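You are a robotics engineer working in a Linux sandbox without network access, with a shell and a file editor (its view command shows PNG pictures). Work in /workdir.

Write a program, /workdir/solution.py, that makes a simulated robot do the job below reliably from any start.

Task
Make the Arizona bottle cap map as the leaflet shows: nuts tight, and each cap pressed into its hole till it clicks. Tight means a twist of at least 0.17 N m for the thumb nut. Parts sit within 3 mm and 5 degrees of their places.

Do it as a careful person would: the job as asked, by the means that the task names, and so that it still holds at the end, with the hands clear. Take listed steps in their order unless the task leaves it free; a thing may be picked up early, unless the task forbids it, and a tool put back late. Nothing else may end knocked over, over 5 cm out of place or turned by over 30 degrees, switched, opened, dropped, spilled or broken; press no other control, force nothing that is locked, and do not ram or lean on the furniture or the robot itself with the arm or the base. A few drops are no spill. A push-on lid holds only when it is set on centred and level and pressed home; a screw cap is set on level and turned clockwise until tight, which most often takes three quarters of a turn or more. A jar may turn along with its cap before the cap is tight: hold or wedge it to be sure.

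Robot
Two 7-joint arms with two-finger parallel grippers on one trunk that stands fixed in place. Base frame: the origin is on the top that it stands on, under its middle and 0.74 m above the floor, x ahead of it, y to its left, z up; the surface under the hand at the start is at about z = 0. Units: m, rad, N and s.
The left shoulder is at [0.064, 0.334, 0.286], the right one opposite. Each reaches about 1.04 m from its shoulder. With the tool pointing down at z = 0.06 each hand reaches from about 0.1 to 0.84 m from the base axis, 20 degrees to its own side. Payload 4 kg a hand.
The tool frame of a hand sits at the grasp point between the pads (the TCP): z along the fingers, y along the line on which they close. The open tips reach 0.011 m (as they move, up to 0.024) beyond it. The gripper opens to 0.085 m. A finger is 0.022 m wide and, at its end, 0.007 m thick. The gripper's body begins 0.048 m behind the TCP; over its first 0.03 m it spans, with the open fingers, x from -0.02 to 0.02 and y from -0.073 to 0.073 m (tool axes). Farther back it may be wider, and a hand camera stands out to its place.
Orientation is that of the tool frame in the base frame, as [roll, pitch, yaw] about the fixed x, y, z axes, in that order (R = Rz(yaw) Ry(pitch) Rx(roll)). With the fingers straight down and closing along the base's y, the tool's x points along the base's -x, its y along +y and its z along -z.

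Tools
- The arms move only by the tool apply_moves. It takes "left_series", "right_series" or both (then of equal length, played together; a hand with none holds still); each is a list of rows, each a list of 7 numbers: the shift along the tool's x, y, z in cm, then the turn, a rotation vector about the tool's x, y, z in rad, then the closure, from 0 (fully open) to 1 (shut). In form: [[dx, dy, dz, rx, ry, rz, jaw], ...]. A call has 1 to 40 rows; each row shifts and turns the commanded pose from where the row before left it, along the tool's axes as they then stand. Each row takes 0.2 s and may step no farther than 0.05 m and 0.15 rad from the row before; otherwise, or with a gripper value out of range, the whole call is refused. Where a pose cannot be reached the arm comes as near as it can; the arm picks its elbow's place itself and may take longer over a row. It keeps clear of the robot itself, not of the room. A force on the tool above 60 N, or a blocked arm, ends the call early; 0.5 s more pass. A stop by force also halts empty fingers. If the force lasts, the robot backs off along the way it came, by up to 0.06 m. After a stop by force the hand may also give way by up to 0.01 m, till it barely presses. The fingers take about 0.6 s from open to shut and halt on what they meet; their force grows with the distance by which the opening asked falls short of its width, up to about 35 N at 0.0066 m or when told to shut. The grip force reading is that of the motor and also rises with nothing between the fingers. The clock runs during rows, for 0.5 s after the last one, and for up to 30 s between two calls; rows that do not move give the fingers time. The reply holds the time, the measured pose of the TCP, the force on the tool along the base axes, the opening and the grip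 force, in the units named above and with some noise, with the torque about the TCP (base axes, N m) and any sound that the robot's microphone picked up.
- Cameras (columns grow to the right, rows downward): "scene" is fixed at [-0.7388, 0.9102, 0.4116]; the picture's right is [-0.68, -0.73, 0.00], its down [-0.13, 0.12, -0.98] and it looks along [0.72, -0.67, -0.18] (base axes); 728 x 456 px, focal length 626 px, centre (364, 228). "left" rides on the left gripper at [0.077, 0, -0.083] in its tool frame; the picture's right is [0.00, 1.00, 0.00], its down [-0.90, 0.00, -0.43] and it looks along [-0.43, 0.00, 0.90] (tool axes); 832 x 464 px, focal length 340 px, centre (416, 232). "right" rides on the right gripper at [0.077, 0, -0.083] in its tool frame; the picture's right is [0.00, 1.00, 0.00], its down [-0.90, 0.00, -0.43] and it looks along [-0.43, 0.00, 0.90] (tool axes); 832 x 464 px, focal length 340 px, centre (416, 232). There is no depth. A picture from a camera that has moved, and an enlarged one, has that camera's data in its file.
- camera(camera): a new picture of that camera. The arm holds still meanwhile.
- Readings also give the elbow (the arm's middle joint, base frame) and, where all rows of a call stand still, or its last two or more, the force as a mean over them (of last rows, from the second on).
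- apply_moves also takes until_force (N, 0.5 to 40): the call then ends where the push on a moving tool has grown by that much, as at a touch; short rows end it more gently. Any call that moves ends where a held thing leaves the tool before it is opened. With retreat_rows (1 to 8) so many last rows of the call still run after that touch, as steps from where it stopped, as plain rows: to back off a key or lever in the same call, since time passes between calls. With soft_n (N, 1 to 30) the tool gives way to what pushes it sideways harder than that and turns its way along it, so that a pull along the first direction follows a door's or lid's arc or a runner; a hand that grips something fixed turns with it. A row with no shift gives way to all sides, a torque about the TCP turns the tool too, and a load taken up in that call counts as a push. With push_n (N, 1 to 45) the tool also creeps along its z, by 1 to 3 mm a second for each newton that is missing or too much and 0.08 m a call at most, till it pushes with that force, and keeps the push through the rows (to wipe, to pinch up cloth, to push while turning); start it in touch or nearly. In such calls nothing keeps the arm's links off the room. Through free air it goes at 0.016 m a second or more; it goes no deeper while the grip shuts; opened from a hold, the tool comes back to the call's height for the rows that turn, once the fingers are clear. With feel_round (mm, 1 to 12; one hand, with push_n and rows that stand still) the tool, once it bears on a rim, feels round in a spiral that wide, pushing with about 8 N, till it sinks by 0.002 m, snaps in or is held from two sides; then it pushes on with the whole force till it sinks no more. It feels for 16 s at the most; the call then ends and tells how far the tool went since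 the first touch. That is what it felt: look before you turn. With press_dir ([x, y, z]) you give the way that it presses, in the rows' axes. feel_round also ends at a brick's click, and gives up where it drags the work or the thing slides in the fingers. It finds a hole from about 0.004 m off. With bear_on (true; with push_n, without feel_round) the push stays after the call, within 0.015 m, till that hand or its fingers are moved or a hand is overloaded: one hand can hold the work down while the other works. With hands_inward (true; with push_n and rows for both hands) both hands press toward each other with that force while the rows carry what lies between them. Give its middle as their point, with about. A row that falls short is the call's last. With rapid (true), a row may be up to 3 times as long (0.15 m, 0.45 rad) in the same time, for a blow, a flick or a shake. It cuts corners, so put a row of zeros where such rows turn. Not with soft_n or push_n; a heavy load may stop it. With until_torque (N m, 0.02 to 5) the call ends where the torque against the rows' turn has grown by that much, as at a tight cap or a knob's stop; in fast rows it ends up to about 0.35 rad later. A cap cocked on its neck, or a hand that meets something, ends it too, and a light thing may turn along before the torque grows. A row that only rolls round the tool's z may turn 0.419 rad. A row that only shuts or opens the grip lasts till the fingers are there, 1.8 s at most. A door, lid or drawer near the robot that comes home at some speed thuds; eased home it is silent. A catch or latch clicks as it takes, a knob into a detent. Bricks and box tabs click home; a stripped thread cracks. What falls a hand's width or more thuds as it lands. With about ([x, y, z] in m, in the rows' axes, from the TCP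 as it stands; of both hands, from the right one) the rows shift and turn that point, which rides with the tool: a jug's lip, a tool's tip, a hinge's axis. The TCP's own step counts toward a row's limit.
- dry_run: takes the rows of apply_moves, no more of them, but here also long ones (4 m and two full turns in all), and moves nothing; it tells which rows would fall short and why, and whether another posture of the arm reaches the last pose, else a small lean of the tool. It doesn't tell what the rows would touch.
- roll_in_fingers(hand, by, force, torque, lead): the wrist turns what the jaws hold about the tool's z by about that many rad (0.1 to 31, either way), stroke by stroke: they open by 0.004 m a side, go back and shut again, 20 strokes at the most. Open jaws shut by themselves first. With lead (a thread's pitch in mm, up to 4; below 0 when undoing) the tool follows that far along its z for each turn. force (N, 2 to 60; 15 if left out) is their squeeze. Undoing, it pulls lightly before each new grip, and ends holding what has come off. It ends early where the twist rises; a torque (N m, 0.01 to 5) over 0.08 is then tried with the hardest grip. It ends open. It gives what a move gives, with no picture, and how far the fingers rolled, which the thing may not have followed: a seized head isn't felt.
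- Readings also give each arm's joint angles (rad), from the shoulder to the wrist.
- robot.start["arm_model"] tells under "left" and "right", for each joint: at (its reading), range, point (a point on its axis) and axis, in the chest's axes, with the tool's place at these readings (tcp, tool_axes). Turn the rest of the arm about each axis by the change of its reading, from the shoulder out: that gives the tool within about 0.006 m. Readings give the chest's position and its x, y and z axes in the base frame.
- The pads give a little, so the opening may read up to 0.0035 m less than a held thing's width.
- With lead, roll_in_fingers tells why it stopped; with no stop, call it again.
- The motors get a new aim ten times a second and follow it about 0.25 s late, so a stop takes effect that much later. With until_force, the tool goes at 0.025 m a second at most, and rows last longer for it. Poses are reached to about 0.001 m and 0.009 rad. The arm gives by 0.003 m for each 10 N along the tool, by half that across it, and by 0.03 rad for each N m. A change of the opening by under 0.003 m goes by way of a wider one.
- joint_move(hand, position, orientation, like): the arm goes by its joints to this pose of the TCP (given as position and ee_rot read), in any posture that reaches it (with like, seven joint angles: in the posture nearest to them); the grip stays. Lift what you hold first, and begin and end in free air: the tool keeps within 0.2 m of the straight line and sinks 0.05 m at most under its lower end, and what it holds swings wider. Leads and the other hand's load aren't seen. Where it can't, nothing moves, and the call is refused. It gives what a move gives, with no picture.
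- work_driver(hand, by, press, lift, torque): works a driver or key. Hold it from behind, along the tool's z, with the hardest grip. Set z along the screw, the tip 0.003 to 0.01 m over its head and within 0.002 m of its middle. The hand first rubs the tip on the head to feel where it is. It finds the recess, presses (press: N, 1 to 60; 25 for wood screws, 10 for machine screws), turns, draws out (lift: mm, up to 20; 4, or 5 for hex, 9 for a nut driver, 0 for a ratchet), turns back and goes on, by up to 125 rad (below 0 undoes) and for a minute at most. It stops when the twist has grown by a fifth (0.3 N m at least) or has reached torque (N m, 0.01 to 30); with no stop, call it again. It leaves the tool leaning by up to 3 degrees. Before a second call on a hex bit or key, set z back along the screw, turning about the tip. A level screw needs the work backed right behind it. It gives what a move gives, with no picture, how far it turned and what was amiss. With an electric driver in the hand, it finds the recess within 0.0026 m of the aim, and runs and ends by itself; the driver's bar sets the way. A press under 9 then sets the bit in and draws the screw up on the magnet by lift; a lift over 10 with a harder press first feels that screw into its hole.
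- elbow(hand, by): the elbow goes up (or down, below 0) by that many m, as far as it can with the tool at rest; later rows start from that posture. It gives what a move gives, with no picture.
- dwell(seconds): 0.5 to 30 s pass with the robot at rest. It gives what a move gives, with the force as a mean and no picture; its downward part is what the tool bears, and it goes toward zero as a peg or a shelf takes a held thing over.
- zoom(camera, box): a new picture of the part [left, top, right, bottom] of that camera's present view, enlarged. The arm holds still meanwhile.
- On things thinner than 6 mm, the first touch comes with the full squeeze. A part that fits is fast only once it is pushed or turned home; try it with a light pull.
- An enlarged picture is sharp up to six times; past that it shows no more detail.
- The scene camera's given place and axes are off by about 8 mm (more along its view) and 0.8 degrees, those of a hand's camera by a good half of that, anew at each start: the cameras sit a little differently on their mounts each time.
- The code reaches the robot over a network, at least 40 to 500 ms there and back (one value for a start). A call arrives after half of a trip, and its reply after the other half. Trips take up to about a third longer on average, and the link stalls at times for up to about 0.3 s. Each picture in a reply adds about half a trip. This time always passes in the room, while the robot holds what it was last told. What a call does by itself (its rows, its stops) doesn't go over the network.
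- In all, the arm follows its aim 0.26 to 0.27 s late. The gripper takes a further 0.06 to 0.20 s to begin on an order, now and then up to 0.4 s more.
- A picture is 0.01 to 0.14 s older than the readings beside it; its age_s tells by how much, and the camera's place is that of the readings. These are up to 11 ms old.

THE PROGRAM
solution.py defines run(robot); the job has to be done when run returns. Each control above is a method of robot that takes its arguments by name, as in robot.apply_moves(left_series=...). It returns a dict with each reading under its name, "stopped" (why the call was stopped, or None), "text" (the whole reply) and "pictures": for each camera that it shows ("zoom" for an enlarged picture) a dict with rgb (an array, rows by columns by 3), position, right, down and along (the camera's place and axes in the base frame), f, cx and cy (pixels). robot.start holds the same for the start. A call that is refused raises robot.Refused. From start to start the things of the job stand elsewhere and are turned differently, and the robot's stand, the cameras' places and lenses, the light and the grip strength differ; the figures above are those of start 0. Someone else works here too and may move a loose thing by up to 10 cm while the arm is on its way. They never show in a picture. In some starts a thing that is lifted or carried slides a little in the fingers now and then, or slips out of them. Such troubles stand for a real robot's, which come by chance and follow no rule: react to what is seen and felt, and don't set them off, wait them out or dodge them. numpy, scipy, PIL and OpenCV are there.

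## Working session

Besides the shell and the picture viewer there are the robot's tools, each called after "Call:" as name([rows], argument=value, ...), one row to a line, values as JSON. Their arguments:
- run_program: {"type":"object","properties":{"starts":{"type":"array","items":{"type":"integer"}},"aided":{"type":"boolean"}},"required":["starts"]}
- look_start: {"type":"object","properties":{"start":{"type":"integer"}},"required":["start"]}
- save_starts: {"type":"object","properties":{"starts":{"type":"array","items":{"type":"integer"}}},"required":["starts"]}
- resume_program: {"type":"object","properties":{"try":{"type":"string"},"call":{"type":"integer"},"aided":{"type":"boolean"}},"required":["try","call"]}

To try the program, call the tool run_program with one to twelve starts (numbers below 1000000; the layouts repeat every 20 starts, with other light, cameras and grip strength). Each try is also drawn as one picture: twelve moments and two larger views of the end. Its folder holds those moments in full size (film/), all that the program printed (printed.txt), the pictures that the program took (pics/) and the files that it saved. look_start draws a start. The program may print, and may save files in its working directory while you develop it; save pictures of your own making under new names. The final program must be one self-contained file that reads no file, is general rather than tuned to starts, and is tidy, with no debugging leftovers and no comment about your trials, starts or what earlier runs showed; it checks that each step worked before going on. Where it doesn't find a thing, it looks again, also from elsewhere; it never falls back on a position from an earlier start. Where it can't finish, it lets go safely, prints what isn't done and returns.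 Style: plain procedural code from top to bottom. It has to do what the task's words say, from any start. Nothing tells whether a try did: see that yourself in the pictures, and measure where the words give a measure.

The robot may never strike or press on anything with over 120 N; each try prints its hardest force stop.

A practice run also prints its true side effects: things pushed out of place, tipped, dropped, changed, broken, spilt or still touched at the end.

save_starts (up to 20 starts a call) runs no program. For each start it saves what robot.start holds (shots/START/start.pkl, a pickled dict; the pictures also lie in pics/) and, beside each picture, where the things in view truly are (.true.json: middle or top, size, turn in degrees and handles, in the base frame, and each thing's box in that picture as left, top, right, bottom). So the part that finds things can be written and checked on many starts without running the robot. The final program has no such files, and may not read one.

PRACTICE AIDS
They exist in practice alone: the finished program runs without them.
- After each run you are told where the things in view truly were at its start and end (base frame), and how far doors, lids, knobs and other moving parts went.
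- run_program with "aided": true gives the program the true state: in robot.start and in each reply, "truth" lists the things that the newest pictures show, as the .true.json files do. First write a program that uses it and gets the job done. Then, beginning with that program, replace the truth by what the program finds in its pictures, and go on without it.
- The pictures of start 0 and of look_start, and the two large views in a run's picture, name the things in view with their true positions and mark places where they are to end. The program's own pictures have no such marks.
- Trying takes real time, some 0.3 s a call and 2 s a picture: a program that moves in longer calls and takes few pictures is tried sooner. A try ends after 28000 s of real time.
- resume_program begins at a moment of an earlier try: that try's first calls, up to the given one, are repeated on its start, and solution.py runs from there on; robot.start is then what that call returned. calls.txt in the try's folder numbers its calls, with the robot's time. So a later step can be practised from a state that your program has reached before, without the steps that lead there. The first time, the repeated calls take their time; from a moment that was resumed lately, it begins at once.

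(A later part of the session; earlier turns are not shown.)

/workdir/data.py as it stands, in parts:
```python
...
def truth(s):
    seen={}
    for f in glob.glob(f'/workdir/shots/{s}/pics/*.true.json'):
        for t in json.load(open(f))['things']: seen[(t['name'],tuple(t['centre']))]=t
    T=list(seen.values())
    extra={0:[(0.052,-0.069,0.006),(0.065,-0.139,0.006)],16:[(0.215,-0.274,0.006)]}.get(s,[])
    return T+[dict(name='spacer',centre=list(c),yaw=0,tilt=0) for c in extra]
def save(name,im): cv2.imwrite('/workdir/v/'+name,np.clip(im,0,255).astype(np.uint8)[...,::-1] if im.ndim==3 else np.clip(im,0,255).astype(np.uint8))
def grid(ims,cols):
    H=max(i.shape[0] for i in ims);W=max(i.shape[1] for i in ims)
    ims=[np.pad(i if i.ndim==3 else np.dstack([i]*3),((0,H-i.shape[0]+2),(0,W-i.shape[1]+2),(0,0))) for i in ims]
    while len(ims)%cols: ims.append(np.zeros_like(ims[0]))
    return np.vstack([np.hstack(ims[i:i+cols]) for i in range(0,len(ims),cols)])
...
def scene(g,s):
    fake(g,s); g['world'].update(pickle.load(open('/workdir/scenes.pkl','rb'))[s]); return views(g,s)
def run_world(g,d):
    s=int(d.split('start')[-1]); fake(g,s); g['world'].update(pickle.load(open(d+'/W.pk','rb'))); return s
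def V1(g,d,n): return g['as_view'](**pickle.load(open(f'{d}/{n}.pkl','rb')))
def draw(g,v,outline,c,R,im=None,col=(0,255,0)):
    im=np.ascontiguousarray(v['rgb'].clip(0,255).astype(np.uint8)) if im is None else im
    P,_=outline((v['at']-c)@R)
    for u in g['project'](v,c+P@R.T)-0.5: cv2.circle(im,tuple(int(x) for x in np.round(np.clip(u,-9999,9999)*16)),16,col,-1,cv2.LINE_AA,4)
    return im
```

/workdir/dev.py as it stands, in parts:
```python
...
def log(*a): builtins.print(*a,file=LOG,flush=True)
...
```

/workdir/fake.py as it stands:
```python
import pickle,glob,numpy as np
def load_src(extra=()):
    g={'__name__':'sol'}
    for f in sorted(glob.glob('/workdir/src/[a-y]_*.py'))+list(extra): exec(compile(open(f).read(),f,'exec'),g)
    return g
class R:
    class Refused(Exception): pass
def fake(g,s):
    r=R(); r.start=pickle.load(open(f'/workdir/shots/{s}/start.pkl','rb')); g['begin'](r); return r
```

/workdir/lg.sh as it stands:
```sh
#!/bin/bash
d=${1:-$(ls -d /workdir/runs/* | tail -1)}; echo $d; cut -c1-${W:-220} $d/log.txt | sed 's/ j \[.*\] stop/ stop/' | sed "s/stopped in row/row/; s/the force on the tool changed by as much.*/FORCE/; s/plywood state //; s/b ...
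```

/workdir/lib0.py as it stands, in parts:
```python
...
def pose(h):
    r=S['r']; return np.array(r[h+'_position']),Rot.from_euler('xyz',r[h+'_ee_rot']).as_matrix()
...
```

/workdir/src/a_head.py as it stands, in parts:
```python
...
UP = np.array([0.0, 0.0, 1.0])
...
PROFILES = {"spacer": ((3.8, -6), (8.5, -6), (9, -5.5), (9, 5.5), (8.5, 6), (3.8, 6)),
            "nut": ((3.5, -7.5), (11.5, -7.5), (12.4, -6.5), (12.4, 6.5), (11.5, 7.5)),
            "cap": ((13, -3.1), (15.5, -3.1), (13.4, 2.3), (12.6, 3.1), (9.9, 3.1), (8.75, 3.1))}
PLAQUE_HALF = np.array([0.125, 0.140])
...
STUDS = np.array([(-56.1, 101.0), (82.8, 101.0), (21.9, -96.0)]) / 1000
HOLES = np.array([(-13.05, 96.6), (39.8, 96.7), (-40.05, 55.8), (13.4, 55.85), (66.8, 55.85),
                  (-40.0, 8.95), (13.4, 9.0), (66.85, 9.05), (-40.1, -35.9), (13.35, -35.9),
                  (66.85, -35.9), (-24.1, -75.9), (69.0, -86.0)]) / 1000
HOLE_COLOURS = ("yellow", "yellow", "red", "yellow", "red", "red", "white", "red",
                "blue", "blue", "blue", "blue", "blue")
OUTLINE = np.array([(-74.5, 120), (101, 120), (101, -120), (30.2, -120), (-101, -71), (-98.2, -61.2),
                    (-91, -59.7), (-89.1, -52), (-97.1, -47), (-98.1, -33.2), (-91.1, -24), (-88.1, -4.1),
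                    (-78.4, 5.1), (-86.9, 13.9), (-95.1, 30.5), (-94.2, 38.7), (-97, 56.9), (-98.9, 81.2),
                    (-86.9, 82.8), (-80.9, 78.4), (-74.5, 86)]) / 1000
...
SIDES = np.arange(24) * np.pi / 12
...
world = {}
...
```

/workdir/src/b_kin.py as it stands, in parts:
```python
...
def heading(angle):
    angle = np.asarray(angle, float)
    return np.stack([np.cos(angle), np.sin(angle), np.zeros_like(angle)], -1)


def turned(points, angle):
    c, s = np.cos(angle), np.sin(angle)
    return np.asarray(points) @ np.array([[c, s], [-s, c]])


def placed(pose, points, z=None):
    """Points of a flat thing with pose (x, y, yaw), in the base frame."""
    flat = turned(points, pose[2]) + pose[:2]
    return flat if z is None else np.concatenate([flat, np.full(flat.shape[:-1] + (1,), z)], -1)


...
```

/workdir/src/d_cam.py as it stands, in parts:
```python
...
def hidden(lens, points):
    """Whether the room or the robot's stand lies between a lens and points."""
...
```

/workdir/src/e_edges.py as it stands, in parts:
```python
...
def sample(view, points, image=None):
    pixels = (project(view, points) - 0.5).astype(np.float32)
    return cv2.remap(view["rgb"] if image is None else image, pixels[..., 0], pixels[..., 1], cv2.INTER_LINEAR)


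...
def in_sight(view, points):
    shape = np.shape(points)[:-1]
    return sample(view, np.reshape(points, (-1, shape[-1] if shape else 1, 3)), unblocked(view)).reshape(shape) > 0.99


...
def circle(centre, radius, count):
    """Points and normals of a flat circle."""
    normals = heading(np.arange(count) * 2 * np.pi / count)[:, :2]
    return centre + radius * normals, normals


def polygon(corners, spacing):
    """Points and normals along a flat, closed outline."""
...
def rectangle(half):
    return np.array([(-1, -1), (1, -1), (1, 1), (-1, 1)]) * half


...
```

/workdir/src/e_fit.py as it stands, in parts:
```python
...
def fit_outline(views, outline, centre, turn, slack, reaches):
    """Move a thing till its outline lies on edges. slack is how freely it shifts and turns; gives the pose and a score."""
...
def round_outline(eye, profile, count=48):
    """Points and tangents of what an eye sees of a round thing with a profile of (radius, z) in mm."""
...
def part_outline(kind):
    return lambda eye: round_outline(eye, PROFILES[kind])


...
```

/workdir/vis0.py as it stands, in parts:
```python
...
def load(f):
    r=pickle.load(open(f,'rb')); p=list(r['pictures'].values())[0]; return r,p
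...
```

```bash
cd /workdir && cat > t16.py <<'E'
from data import *
g=load_src();globals().update(g)
def tone(v,c,r):
    P=c+np.linspace(0.1,1,8)[:,None,None]*r*(heading(SIDES)@v['axes'].T)
    x=np.log(sample(v,P)+15).reshape(-1,3);return x[:,1]-x[:,2],x[:,0]-x[:,1]
R={}
for d in sorted(glob.glob('runs/024*')):
  if not glob.glob(d+'/W.pk'): continue
  run_world(g,d);T=pickle.load(open(d+'/T.pk','rb'))
  for i,t in enumerate(T):
    for f in sorted(glob.glob(f'{d}/part{i}_*.pkl')):
        v=V1(g,d,f.split('/')[-1][:-4]);y,r=tone(v,np.array(t['centre']),0.008);R.setdefault(t['name'],[]).append(np.percentile(y,[50,85]))
for k in R: print(k,np.sort(R[k],0).T.round(2))
R={}
for s in range(20):
    V=scene(g,s)
    for t in truth(s):
        c=np.array(t['centre']);o=[np.median(np.array(tone(v,c+[0,0,0.003*('cap' in t['name'])],0.007)),1) for v in V if in_sight(v,c+0.015*heading(SIDES)).all() and not hidden(v['at'],c+0.01*UP)]
        if o and 'pla' not in t['name'] and 'cut' not in t['name']: R.setdefault(t['name'],[]).append(np.r_[np.median(o,0),np.array(o)[np.abs(o).sum(1).argmax()]])
for k in R: print(k,len(R[k]),np.percentile(R[k],[0,5,50,95,100],axis=0).T.round(2).tolist())
E
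python3 t16.py
```

```text
spacer [[-0.05 -0.02  0.    0.    0.02  0.03  0.03  0.04  0.04  0.04  0.06  0.07  0.08  0.11  0.11  0.11  0.12  0.13  0.15  0.16  0.18  0.2   0.22  0.23  0.25  0.27  0.27
   0.3   0.33]
 [ 0.05  0.06  0.14  0.16  0.16  0.17  0.18  0.18  0.18  0.21  0.22  0.23  0.25  0.25  0.25  0.25  0.27  0.27  0.28  0.28  0.29  0.29  0.3   0.3   0.31  0.32  0.36
   0.36  0.37]]
thumb nut [[0.19 0.6  0.7  0.72 0.75 0.76 0.76 0.77 0.78 0.79 0.81 0.81 0.82 0.83 0.83 0.84 0.85 0.87 0.87 0.87 0.87 0.88 0.91 0.94 0.95 0.98 0.99 1.02 1.03]
 [0.25 0.63 0.71 0.76 0.78 0.8  0.81 0.81 0.81 0.83 0.83 0.83 0.84 0.85 0.85 0.85 0.89 0.89 0.9  0.95 0.96 0.97 0.97 0.97 0.98 1.01 1.03 1.03 1.06]]
spacer 60 [[-0.02, -0.01, 0.16, 0.3, 0.32], [-0.05, -0.02, 0.05, 0.13, 0.15], [-0.06, 0.01, 0.2, 0.31, 0.36], [-0.05, -0.02, 0.08, 0.13, 0.19]]
thumb nut 59 [[0.18, 0.39, 0.83, 0.96, 1.03], [-0.01, 0.0, 0.21, 0.29, 0.3], [0.29, 0.51, 0.85, 1.07, 1.09], [-0.02, 0.04, 0.23, 0.29, 0.35]]
yellow bottle cap 59 [[1.5, 1.61, 1.91, 2.18, 2.3], [0.13, 0.13, 0.18, 0.24, 0.28], [1.57, 1.62, 2.09, 2.36, 2.43], [0.13, 0.13, 0.18, 0.24, 0.28]]
red bottle cap 80 [[0.08, 0.1, 0.19, 0.27, 0.35], [1.03, 1.13, 1.23, 1.31, 1.39], [0.09, 0.15, 0.23, 0.31, 0.37], [1.12, 1.18, 1.33, 1.39, 1.41]]
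white bottle cap 20 [[-0.03, -0.02, 0.03, 0.06, 0.09], [-0.03, -0.02, 0.01, 0.07, 0.07], [-0.03, -0.02, 0.06, 0.11, 0.12], [-0.04, -0.01, 0.04, 0.08, 0.09]]
blue bottle cap 4 [[-0.64, -0.63, -0.61, -0.53, -0.52], [-0.46, -0.45, -0.42, -0.34, -0.32], [-0.65, -0.65, -0.64, -0.56, -0.54], [-0.52, -0.52, -0.48, -0.38, -0.36]]
```

```bash
cd /workdir && python3 - <<'E'
from data import *
ims=[]
for s in (0,17,6):
    ims+=[cv2.resize(pickle.load(open(f'runs/024_start{s}/{n}.pkl','rb'))['picture']['rgb'][:,184:648],None,fx=.55,fy=.55,interpolation=cv2.INTER_AREA) for n in('stud00','stud01','stud02','stud10','stud11','stud12')]
a=grid(ims,6)
b=grid([cv2.resize(pickle.load(open(f'runs/024_start{s}/{n}.pkl','rb'))['picture']['rgb'],None,fx=.615,fy=.615,interpolation=cv2.INTER_AREA) for s,n in((0,'pla0'),(0,'cut0'),(17,'cut1'))],3)
save('a.png',np.vstack([a[:,:b.shape[1]],b[:,:a.shape[1]]]))
E
```

```text
(no output)
```

View /workdir/v/a.png

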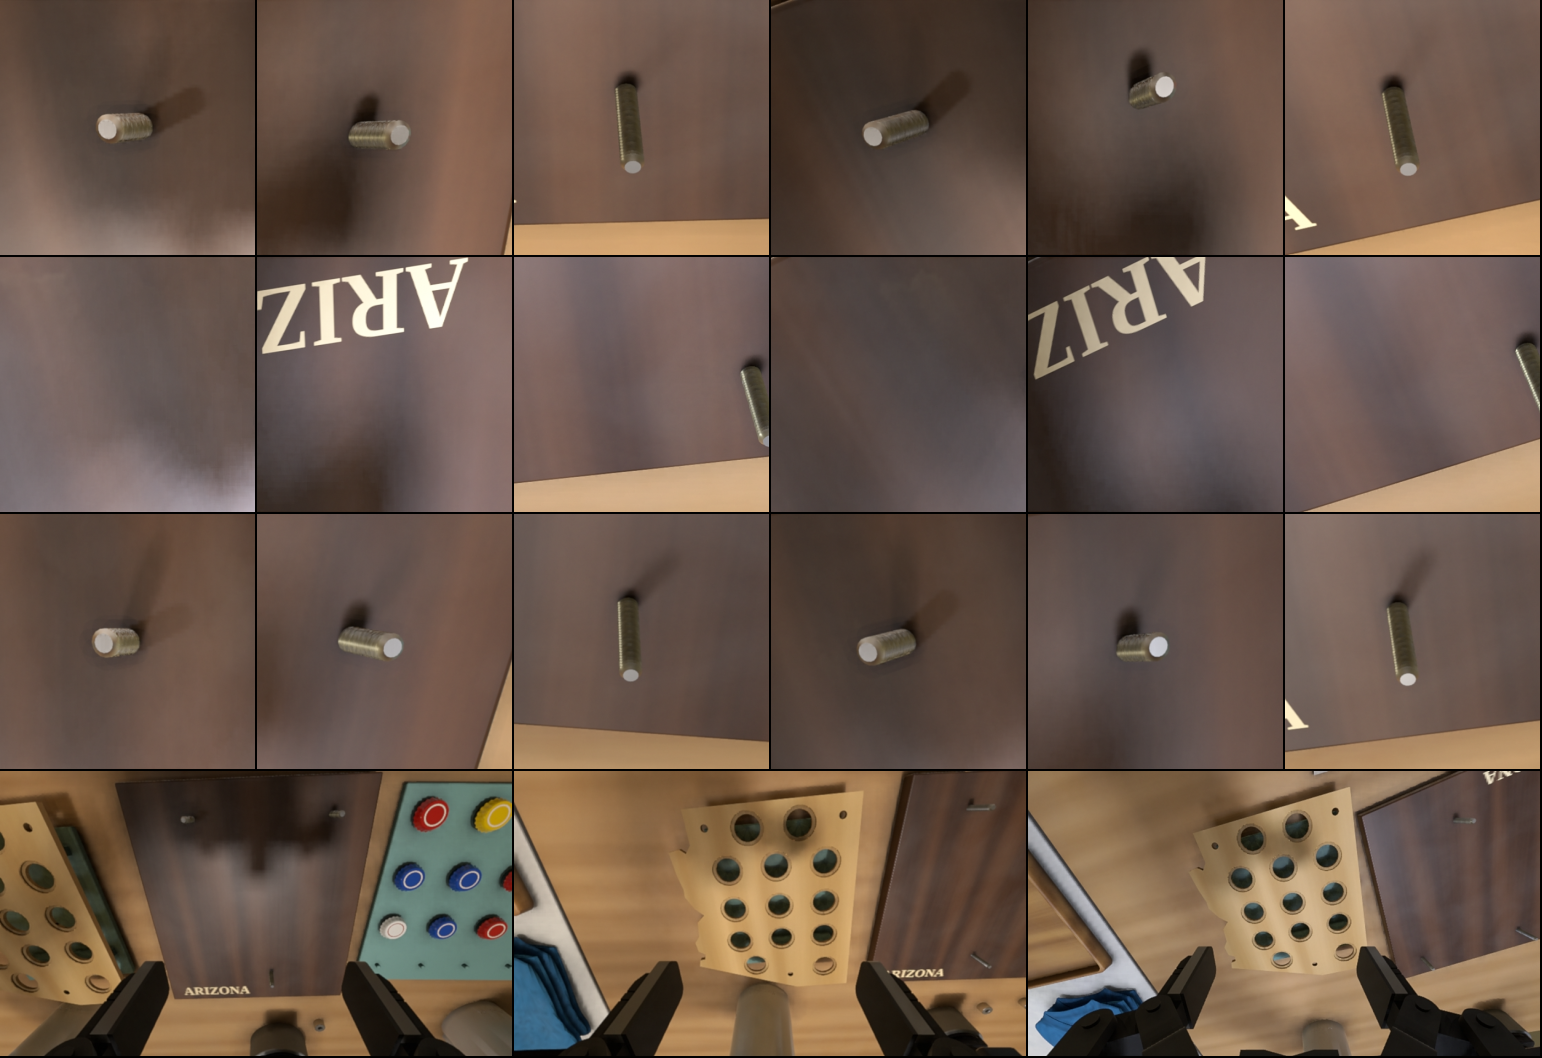

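```bash
cd /workdir && cat > src/i_boards.py <<'E'
# ---------------------------------------------------------------- the tray, the plaque and the cutout

def joined(outlines):
    return tuple(np.vstack(pieces) for pieces in zip(*outlines))


def raised(outline, z):
    """Points and tangents in space of a flat outline."""
    points, normals = outline
    return np.column_stack([points, np.full(len(points), z)]), np.column_stack([turned(normals, np.pi / 2), np.zeros(len(points))])


def stud_outline(eye, at):
    points, tangents = round_outline(eye - at, PROFILES["stud"], 20)
    return points + at, tangents


def plaque_outline(eye):
    studs = [stud_outline(eye, np.append(stud + MAP_ON_PLAQUE, 0)) for stud in STUDS]
    return joined([raised(polygon(rectangle(PLAQUE_HALF), 0.005), 0), *studs])


def cutout_outline(_):
    rims = [raised(circle(hole, radius, 24), z) for hole in HOLES for radius, z in HOLE_RIMS]
    return joined([raised(polygon(OUTLINE, 0.005), 0), *rims])


def fit_board(views, outline, pose, z, reaches=(0.006, 0.003, 0.0015, 0.0008)):
    """The pose (x, y, yaw) of a level board whose top is at z, and the score of the fit."""
    centre, turn, score = fit_outline(views, outline, np.append(pose[:2], z), Rotation.from_rotvec(pose[2] * UP).as_matrix(),
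                                      np.array([0.01, 0.01, 1e-6, 1e-6, 1e-6, 0.1]), reaches)
    return np.array([*centre[:2], np.arctan2(turn[1, 0], turn[0, 0])]), score


E
python3 - <<'E'
p='/workdir/src/a_head.py';s=open(p).read()
s=s.replace('''            "cap": ((13''','''            "stud": ((3, 0), (3, 26.1), (2.1, 27)),
            "cap": ((13''').replace('HOLE_COLOURS =','HOLE_RIMS = ((0.0169, 0.0), (0.0134, -0.002))\nMAP_ON_PLAQUE = np.array([-0.0015, 0.0056])\nHOLE_COLOURS =')
open(p,'w').write(s)
E
cat > t17.py <<'E'
from data import *
g=load_src();globals().update(g)
for s in (0,6,10,12):
    d=f'runs/024_start{s}';run_world(g,d);P=world['blocks']['plaque'][0]
    V=[V1(g,d,n) for n in('pla0','pla1')];Z=[V1(g,d,f'stud{k}{i}') for k in range(2) for i in range(3)]
    P,sc=fit_board(V,lambda e:raised(polygon(rectangle(PLAQUE_HALF),0.005),0),P,0.02);o=[]
    for i,st in enumerate(placed(P,STUDS+MAP_ON_PLAQUE,0.02)):
        c,R,s2=fit_outline([Z[i],Z[3+i]],part_outline('stud'),st,np.eye(3),np.array([.01,.01,1e-6,1e-6,1e-6,1e-6]),(.003,.0015,.0008,.0005))
        o+=[(turned(c[:2]-P[:2],-P[2])-STUDS[i]).round(4)*1000,round(s2,2)]
    print(s,P,round(sc,2),*o)
    print('  ',[fit_board([v],plaque_outline,P,0.02) for v in V])
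    C=world['blocks']['cutout'][0];V=[V1(g,d,n) for n in('cut0','cut1')]
    print('  ',[fit_board([v],cutout_outline,C,0.044) for v in V])
fake(g,5);world['mount']['left']=np.load('x5L.npy')[:6]
V=[V1(g,'runs/021_start5',n) for n in('car0','cap0','ca0')]
C,sc=fit_board(V,cutout_outline,np.array([0.328,0.1153,np.radians(-91.2)]),0.038);print(C,sc)
print('r',np.arange(125,176,5)/10)
for z in (0,-.001,-.0015,-.002,-.0025,-.003,-.004,-.006):
    print(z,[round(fit_outline(V,lambda e:joined([raised(circle(h,r/1e4,24),z) for h in HOLES]),np.append(C[:2],.038),Rotation.from_rotvec(C[2]*UP).as_matrix(),np.full(6,1e-7),(.0008,))[2],2) for r in range(125,176,5)])
save('a.png',grid([draw(g,v,cutout_outline,np.append(C[:2],.038),Rotation.from_rotvec(C[2]*UP).as_matrix()) for v in V[1:]],2)*1.3)
E
python3 t17.py | sed 's/np.float..//g; s/array//g'
```

```text
0 [ 0.2714  0.0435 -1.53  ] 0.58 [-1.8  3.6] 0.38 [-2.   3.9] 0.39 [-1.5  3.6] 0.42
   [(([ 0.2698,  0.0434, -1.5286]), (0.4584557539764384)), (([ 0.2697,  0.0438, -1.5285]), (0.5121277914125375))]
   [(([ 0.2579,  0.3211, -1.4752]), (0.6982354817102049)), (([ 0.2579,  0.3214, -1.4755]), (0.6968594024549501))]
6 [ 0.323   0.019  -1.6774] 0.65 [-0.  3.] 0.44 [-0.4  3.4] 0.38 [-0.1  3.3] 0.36
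   [(([ 0.321 ,  0.0177, -1.6786]), (0.4550232651185518)), (([ 0.3209,  0.0179, -1.6776]), (0.47189494426705136))]
   [(([ 0.3771,  0.2896, -1.7043]), (0.6969320796801672)), (([ 0.3774,  0.2897, -1.704 ]), (0.6972922499874739))]
10 [ 0.3225  0.1311 -1.4978] 0.59 [-1.5  4. ] 0.63 [-1.3  4.9] 0.51 [-0.2  4.3] 0.42
   [(([ 0.3219,  0.1304, -1.4919]), (0.5119937381033511)), (([ 0.3216,  0.1302, -1.4917]), (0.5295031986748159))]
   [(([ 0.284 ,  0.416 , -1.5658]), (0.7297364158320861)), (([ 0.284 ,  0.4159, -1.5658]), (0.7314353455689346))]
12 [ 0.3161  0.0004 -1.6675] 0.63 [-0.4  4.6] 0.55 [-0.2  3.6] 0.47 [-1.5  3.6] 0.49
   [(([ 0.3152,  0.0002, -1.6777]), (0.5133371057125772)), (([ 0.3151, -0.0001, -1.6737]), (0.4671717557677696))]
   [(([ 0.2867,  0.3087, -1.756 ]), (0.6988958835034106)), (([ 0.2868,  0.3088, -1.7555]), (0.7027233537123396))]
[ 0.3287  0.1159 -1.5926] 0.4121424522351969
r [12.5 13.  13.5 14.  14.5 15.  15.5 16.  16.5 17.  17.5]
0 [(0.29), (0.16), (0.2), (0.29), (0.25), (0.24), (0.31), (0.28), (0.55), (0.26), (0.2)]
-0.001 [(0.14), (0.38), (0.29), (0.23), (0.16), (0.23), (0.23), (0.48), (0.28), (0.32), (0.2)]
-0.0015 [(0.08), (0.37), (0.46), (0.1), (0.15), (0.24), (0.23), (0.36), (0.32), (0.26), (0.24)]
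-0.002 [(0.13), (0.29), (0.5), (0.12), (0.17), (0.21), (0.28), (0.22), (0.4), (0.24), (0.22)]
-0.0025 [(0.22), (0.29), (0.33), (0.22), (0.18), (0.21), (0.25), (0.22), (0.28), (0.3), (0.18)]
-0.003 [(0.3), (0.26), (0.21), (0.29), (0.2), (0.2), (0.21), (0.22), (0.2), (0.28), (0.21)]
-0.004 [(0.37), (0.3), (0.18), (0.19), (0.29), (0.2), (0.15), (0.17), (0.18), (0.21), (0.24)]
-0.006 [(0.18), (0.14), (0.34), (0.28), (0.14), (0.14), (0.18), (0.15), (0.18), (0.14), (0.16)]
```

View /workdir/v/a.png

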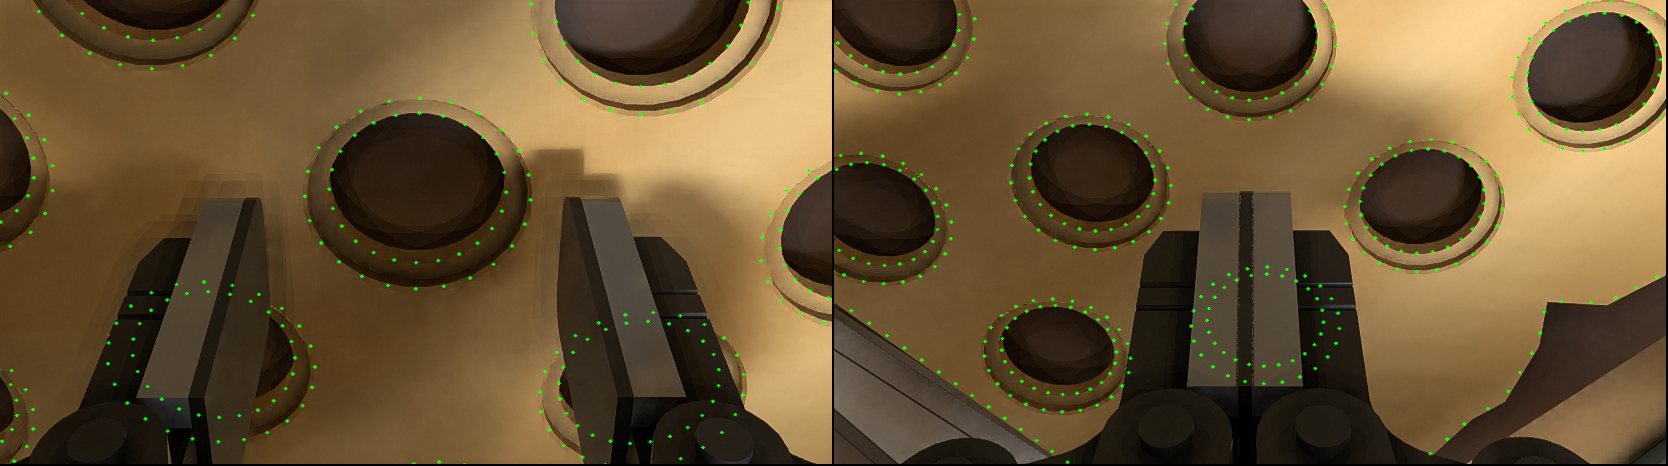

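```bash
cd /workdir
sed -n '/^def run/,$p' runs/017_start5/solution.py; W=260 ./lg.sh runs/017_start5 | tail -22; sed -n '/^def run/,$p' runs/021_start5/solution.py;  W=200 ./lg.sh runs/021_start5 | tail -16
```

```text
def run(robot):
    setup5(robot); world['blocks']['cutout']=(MAP,np.array([0.101,0.12]),0.038)
    world['asked opening'].update(left=0.038,right=0.03)
    h='left'; tr(h)
    for i in range(2):
        call('roll_in_fingers',hand=h,by=20,lead=1.0,torque=0.25,force=15); show(h,'roll'); log('M',reading(h,'moment')); tr(h)
        if world['reply']['stopped']: break
    set_jaws(h,0.04); slide(h,pose_of(h)[0]+0.07*UP); held(h,'nud'); T=tr(h)
    look_from(h,(0.33,0.11,0.3),np.radians([180,150,210])); keep('map',snap(h)); tr(h)
runs/017_start5
truth [('map plaque', [0.324, 0.114, 0.024], -91.0, 0), ('cutout', [0.329, 0.115, 0.035], -91.0, 0), ('thumb nut', [0.232, 0.095, 0.047], -37.0, 0)]
roll left t 455.8 p [0.2317, 0.0961, 0.0688] F [0.7, -0.6, 0.8] w 0.0376 g 0.0 stop the twist at the wrist rose to the torque asked for
   >> fingers rolled: 7.889
   >> strokes: 6
   >> stopped: the twist at the wrist rose to the torque asked for
M [0.01, 0.01, 0.0]
truth [('map plaque', [0.323, 0.115, 0.024], -91.0, 0), ('cutout', [0.328, 0.115, 0.035], -91.0, 0), ('thumb nut', [0.231, 0.096, 0.045], -102.0, 0)]
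182 458.8 s apply_moves
def run(robot):
    robot.start=dict(robot.start,pictures=ST0['pictures'])
    setup5(robot); world['blocks']['cutout']=(MAP,np.array([0.101,0.12]),0.038)
    world['asked opening'].update(left=0.04,right=0.03)
    for k,(xy,hole) in enumerate([((0.301,-0.081),6),((0.429,-0.081),5),((0.365,-0.081),9)]):
      try:
        part=P('cap',*xy,0.0212)
        to=placed(MAP,HOLES[hole],0.038+0.0055); log('== to',to)
        h,grip,lean=pick(part,to+0.001*UP)
        top,T=carry(h,grip,lean,to+0.001*UP); top-=0.001*UP
        held(h,'ca%d'%k)
        settle(h,top+0.003*UP,T); show(h,'over')
        slide(h,top-0.004*UP,T,step=0.001,until_force=2); show(h,'on'); held(h,'cai%d'%k);tr(h,to)
        set_jaws(h,0.038); show(h,'open'); slide(h,top+0.012*UP,T); held(h,'car%d'%k);tr(h,to)
        set_jaws(h,0.0 if k<2 else 0.010)
        for F in (6,12,20,30):
            slide(h,top-0.012*UP,T,step=0.001,until_force=F); show(h,'press%d'%F); log('tip',pose_of(h)[0][2]-0.0241)
            slide(h,top+0.009*UP,T); tr(h,to)
        set_jaws(h,0.04); held(h,'cap%d'%k); slide(h,top+0.06*UP,T)
      except Trouble as e: log(e)
press12 left t 544.3 p [0.338, 0.1545, 0.0657] F [0.0, 0.3, 0.0] w 0.0 g 10.8 stop row 10 (left hand): FORCE
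   >> heard: snap
tip 0.0416
truth [([0.338, 0.155, 0.039], 57.0, 0, [0.036, 0.042])]
press20 left t 549.1 p [0.3367, 0.1551, 0.0656] F [-0.2, -0.2, 2.2] w 0.0 g 11.1 stop row 15 (left hand): the force on the tool changed by as muc
tip 0.04150000000000001
truth [([0.338, 0.155, 0.039], 57.0, 0, [0.036, 0.042])]
press30 left t 554.5 p [0.3373, 0.155, 0.0656] F [0.0, 0.5, 2.6] w 0.0 g 10.2 stop row 18 (left hand): FORCE
tip 0.04150000000000001
truth [([0.338, 0.155, 0.039], 57.0, 0, [0.036, 0.042])]
== to [0.29182829 0.10270476 0.0435    ]
down left t 569.9 p [0.3656, -0.0805, 0.0392] F [0.0, -0.4, 1.0] w 0.0431 g 0.1
shut left t 571.0 p [0.3655, -0.0802, 0.0389] F [0.0, -0.6, 0.0] w 0.0256 g 21.0
lifted left t 572.3 p [0.3643, -0.0803, 0.0993] F [-1.0, -0.3, -4.8] w 0.0256 g 20.9
the left hand met something
276 577.2 s apply_moves
```

```bash
cd /workdir && cut -c1-230 runs/016_start5/log.txt | tail -32; grep -n "^roll" runs/017_start5/log.txt | cut -c1-200; tail -12 runs/016_start5/calls.txt; sed -n '/^def run/,$p' runs/016_start5/solution.py | tail -14
```

```text
   >> fingers rolled: 0.0
   >> strokes: 0
   >> stopped: the jaws are shut, and hold nothing
M [0.01, 0.01, 0.02] bottom 0.04200085325733371
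roll left t 211.4 p [0.4324, 0.1685, 0.0708] F [0.5, 0.5, 0.8] w 0.0002 g 17.5 j [0.42, 0.57, 0.02, 1.97, -0.02, 0.6, -2.22] stop the jaws are shut, and hold nothing
   >> fingers rolled: 0.0
   >> strokes: 0
   >> stopped: the jaws are shut, and hold nothing
M [0.01, -0.01, 0.01] bottom 0.04200085325733371
roll left t 213.9 p [0.4324, 0.1685, 0.0708] F [0.4, 0.3, -0.1] w 0.0002 g 17.5 j [0.42, 0.57, 0.02, 1.97, -0.02, 0.6, -2.22] stop the jaws are shut, and hold nothing
   >> fingers rolled: 0.0
   >> strokes: 0
   >> stopped: the jaws are shut, and hold nothing
M [0.0, 0.0, 0.0] bottom 0.04200085325733371
down left t 229.8 p [0.153, -0.1008, 0.0283] F [0.2, -0.4, 0.2] w 0.0367 g 0.0 j [1.37, 0.71, 0.02, 1.87, -0.04, 0.56, -2.37] stop None
shut left t 231.0 p [0.1533, -0.1009, 0.0274] F [0.0, -0.4, -0.3] w 0.0248 g 20.8 j [1.37, 0.71, 0.03, 1.88, -0.04, 0.54, -2.37] stop None
lifted left t 232.3 p [0.153, -0.1003, 0.0897] F [0.1, 0.8, -1.0] w 0.0248 g 21.0 j [1.38, 0.58, 0.04, 1.84, -0.04, 0.7, -2.37] stop None
over left t 238.7 p [0.2337, 0.0939, 0.0784] F [-0.1, -0.4, -0.7] w 0.0248 g 21.0 j [0.94, 0.39, 0.02, 2.32, -0.04, 0.42, -1.92] stop None
on left t 241.2 p [0.2337, 0.0941, 0.0709] F [-0.8, -0.8, -3.3] w 0.0248 g 20.8 j [0.96, 0.42, 0.03, 2.33, -0.04, 0.39, -1.94] stop stopped in row 8 (left hand): the force on the tool changed by as much as was asked; the commanded
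bottom 0.04350148033326722
roll left t 289.9 p [0.2335, 0.0935, 0.0722] F [-0.2, -1.0, -0.8] w 0.0376 g 0.0 j [0.53, 0.48, -0.52, 2.31, 0.53, 0.47, 0.04] stop None
   >> fingers rolled: 12.008
   >> strokes: 5
M [-0.01, 0.0, -0.03] bottom 0.04480148033326722
roll left t 339.1 p [0.2336, 0.0939, 0.0703] F [0.6, -0.1, -0.1] w 0.0376 g 0.0 j [0.15, 0.74, -1.12, 2.3, 1.04, 0.76, 2.07] stop None
   >> fingers rolled: 12.008
   >> strokes: 5
M [0.0, 0.01, -0.03] bottom 0.04290148033326722
roll left t 397.2 p [0.2315, 0.0955, 0.0687] F [-0.9, 0.8, 0.3] w 0.0376 g 0.1 j [0.21, 0.65, -0.98, 2.32, 0.96, 0.64, 1.61] stop None
   >> fingers rolled: 12.008
   >> strokes: 5
M [-0.01, -0.03, 0.0] bottom 0.041301480333267214
2:roll left t 455.8 p [0.2317, 0.0961, 0.0688] F [0.7, -0.6, 0.8] w 0.0376 g 0.0 j [0.42, 0.52, -0.64, 2.32, 0.65, 0.47, 0.68] stop the twist at the wrist rose to the torque asked for
170 238.7 s apply_moves
171 238.8 s zoom
172 241.2 s apply_moves
173 289.9 s roll_in_fingers
174 290.1 s zoom
175 339.1 s roll_in_fingers
176 339.3 s zoom
177 397.2 s roll_in_fingers
178 397.4 s zoom
179 398.9 s apply_moves
180 400.0 s apply_moves
181 400.2 s zoom
    world['asked opening'].update(left=0.043,right=0.03)
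    call('dwell',seconds=0.5)
    for k,(part,st) in enumerate([(P('nut',0.369,-0.037,0.0075),0),(P('nut',0.153,-0.101,0.0075),2)]):
        to=np.array([*STUD5[st],STUD_TOP+0.0075])
        h,grip,lean=pick(part,to)
        top,T=carry(h,grip,lean,to)
        held(h,'nu%d'%k)
        settle(h,top+0.004*UP,T); show(h,'over'); held(h,'nuo%d'%k)
        slide(h,top-0.012*UP,T,step=0.001,until_force=4); show(h,'on'); log('bottom',(pose_of(h)[0]+T@grip)[2]-0.0075)
        for i in range(3):
            call('roll_in_fingers',hand=h,by=[31,12][k],lead=1.0,torque=0.25,force=15); show(h,'roll'); log('M',reading(h,'moment'),'bottom',(pose_of(h)[0]+T@grip)[2]-0.0075)
            held(h,'nur%d%d'%(k,i))
        world['asked opening'][h]=0.04
        set_jaws(h,0.04); slide(h,pose_of(h)[0]+0.06*UP); held(h,'nud%d'%k)
```

```bash
cd /workdir && wc -l src/*.py
```

```text
   67 src/a_head.py
  202 src/b_kin.py
  129 src/c_move.py
   96 src/d_cam.py
  102 src/e_edges.py
   89 src/e_fit.py
   64 src/f_calib.py
   44 src/g_room.py
   77 src/h_parts.py
   34 src/i_boards.py
   58 src/k_plan.py
   16 src/y_begin.py
  978 total
```

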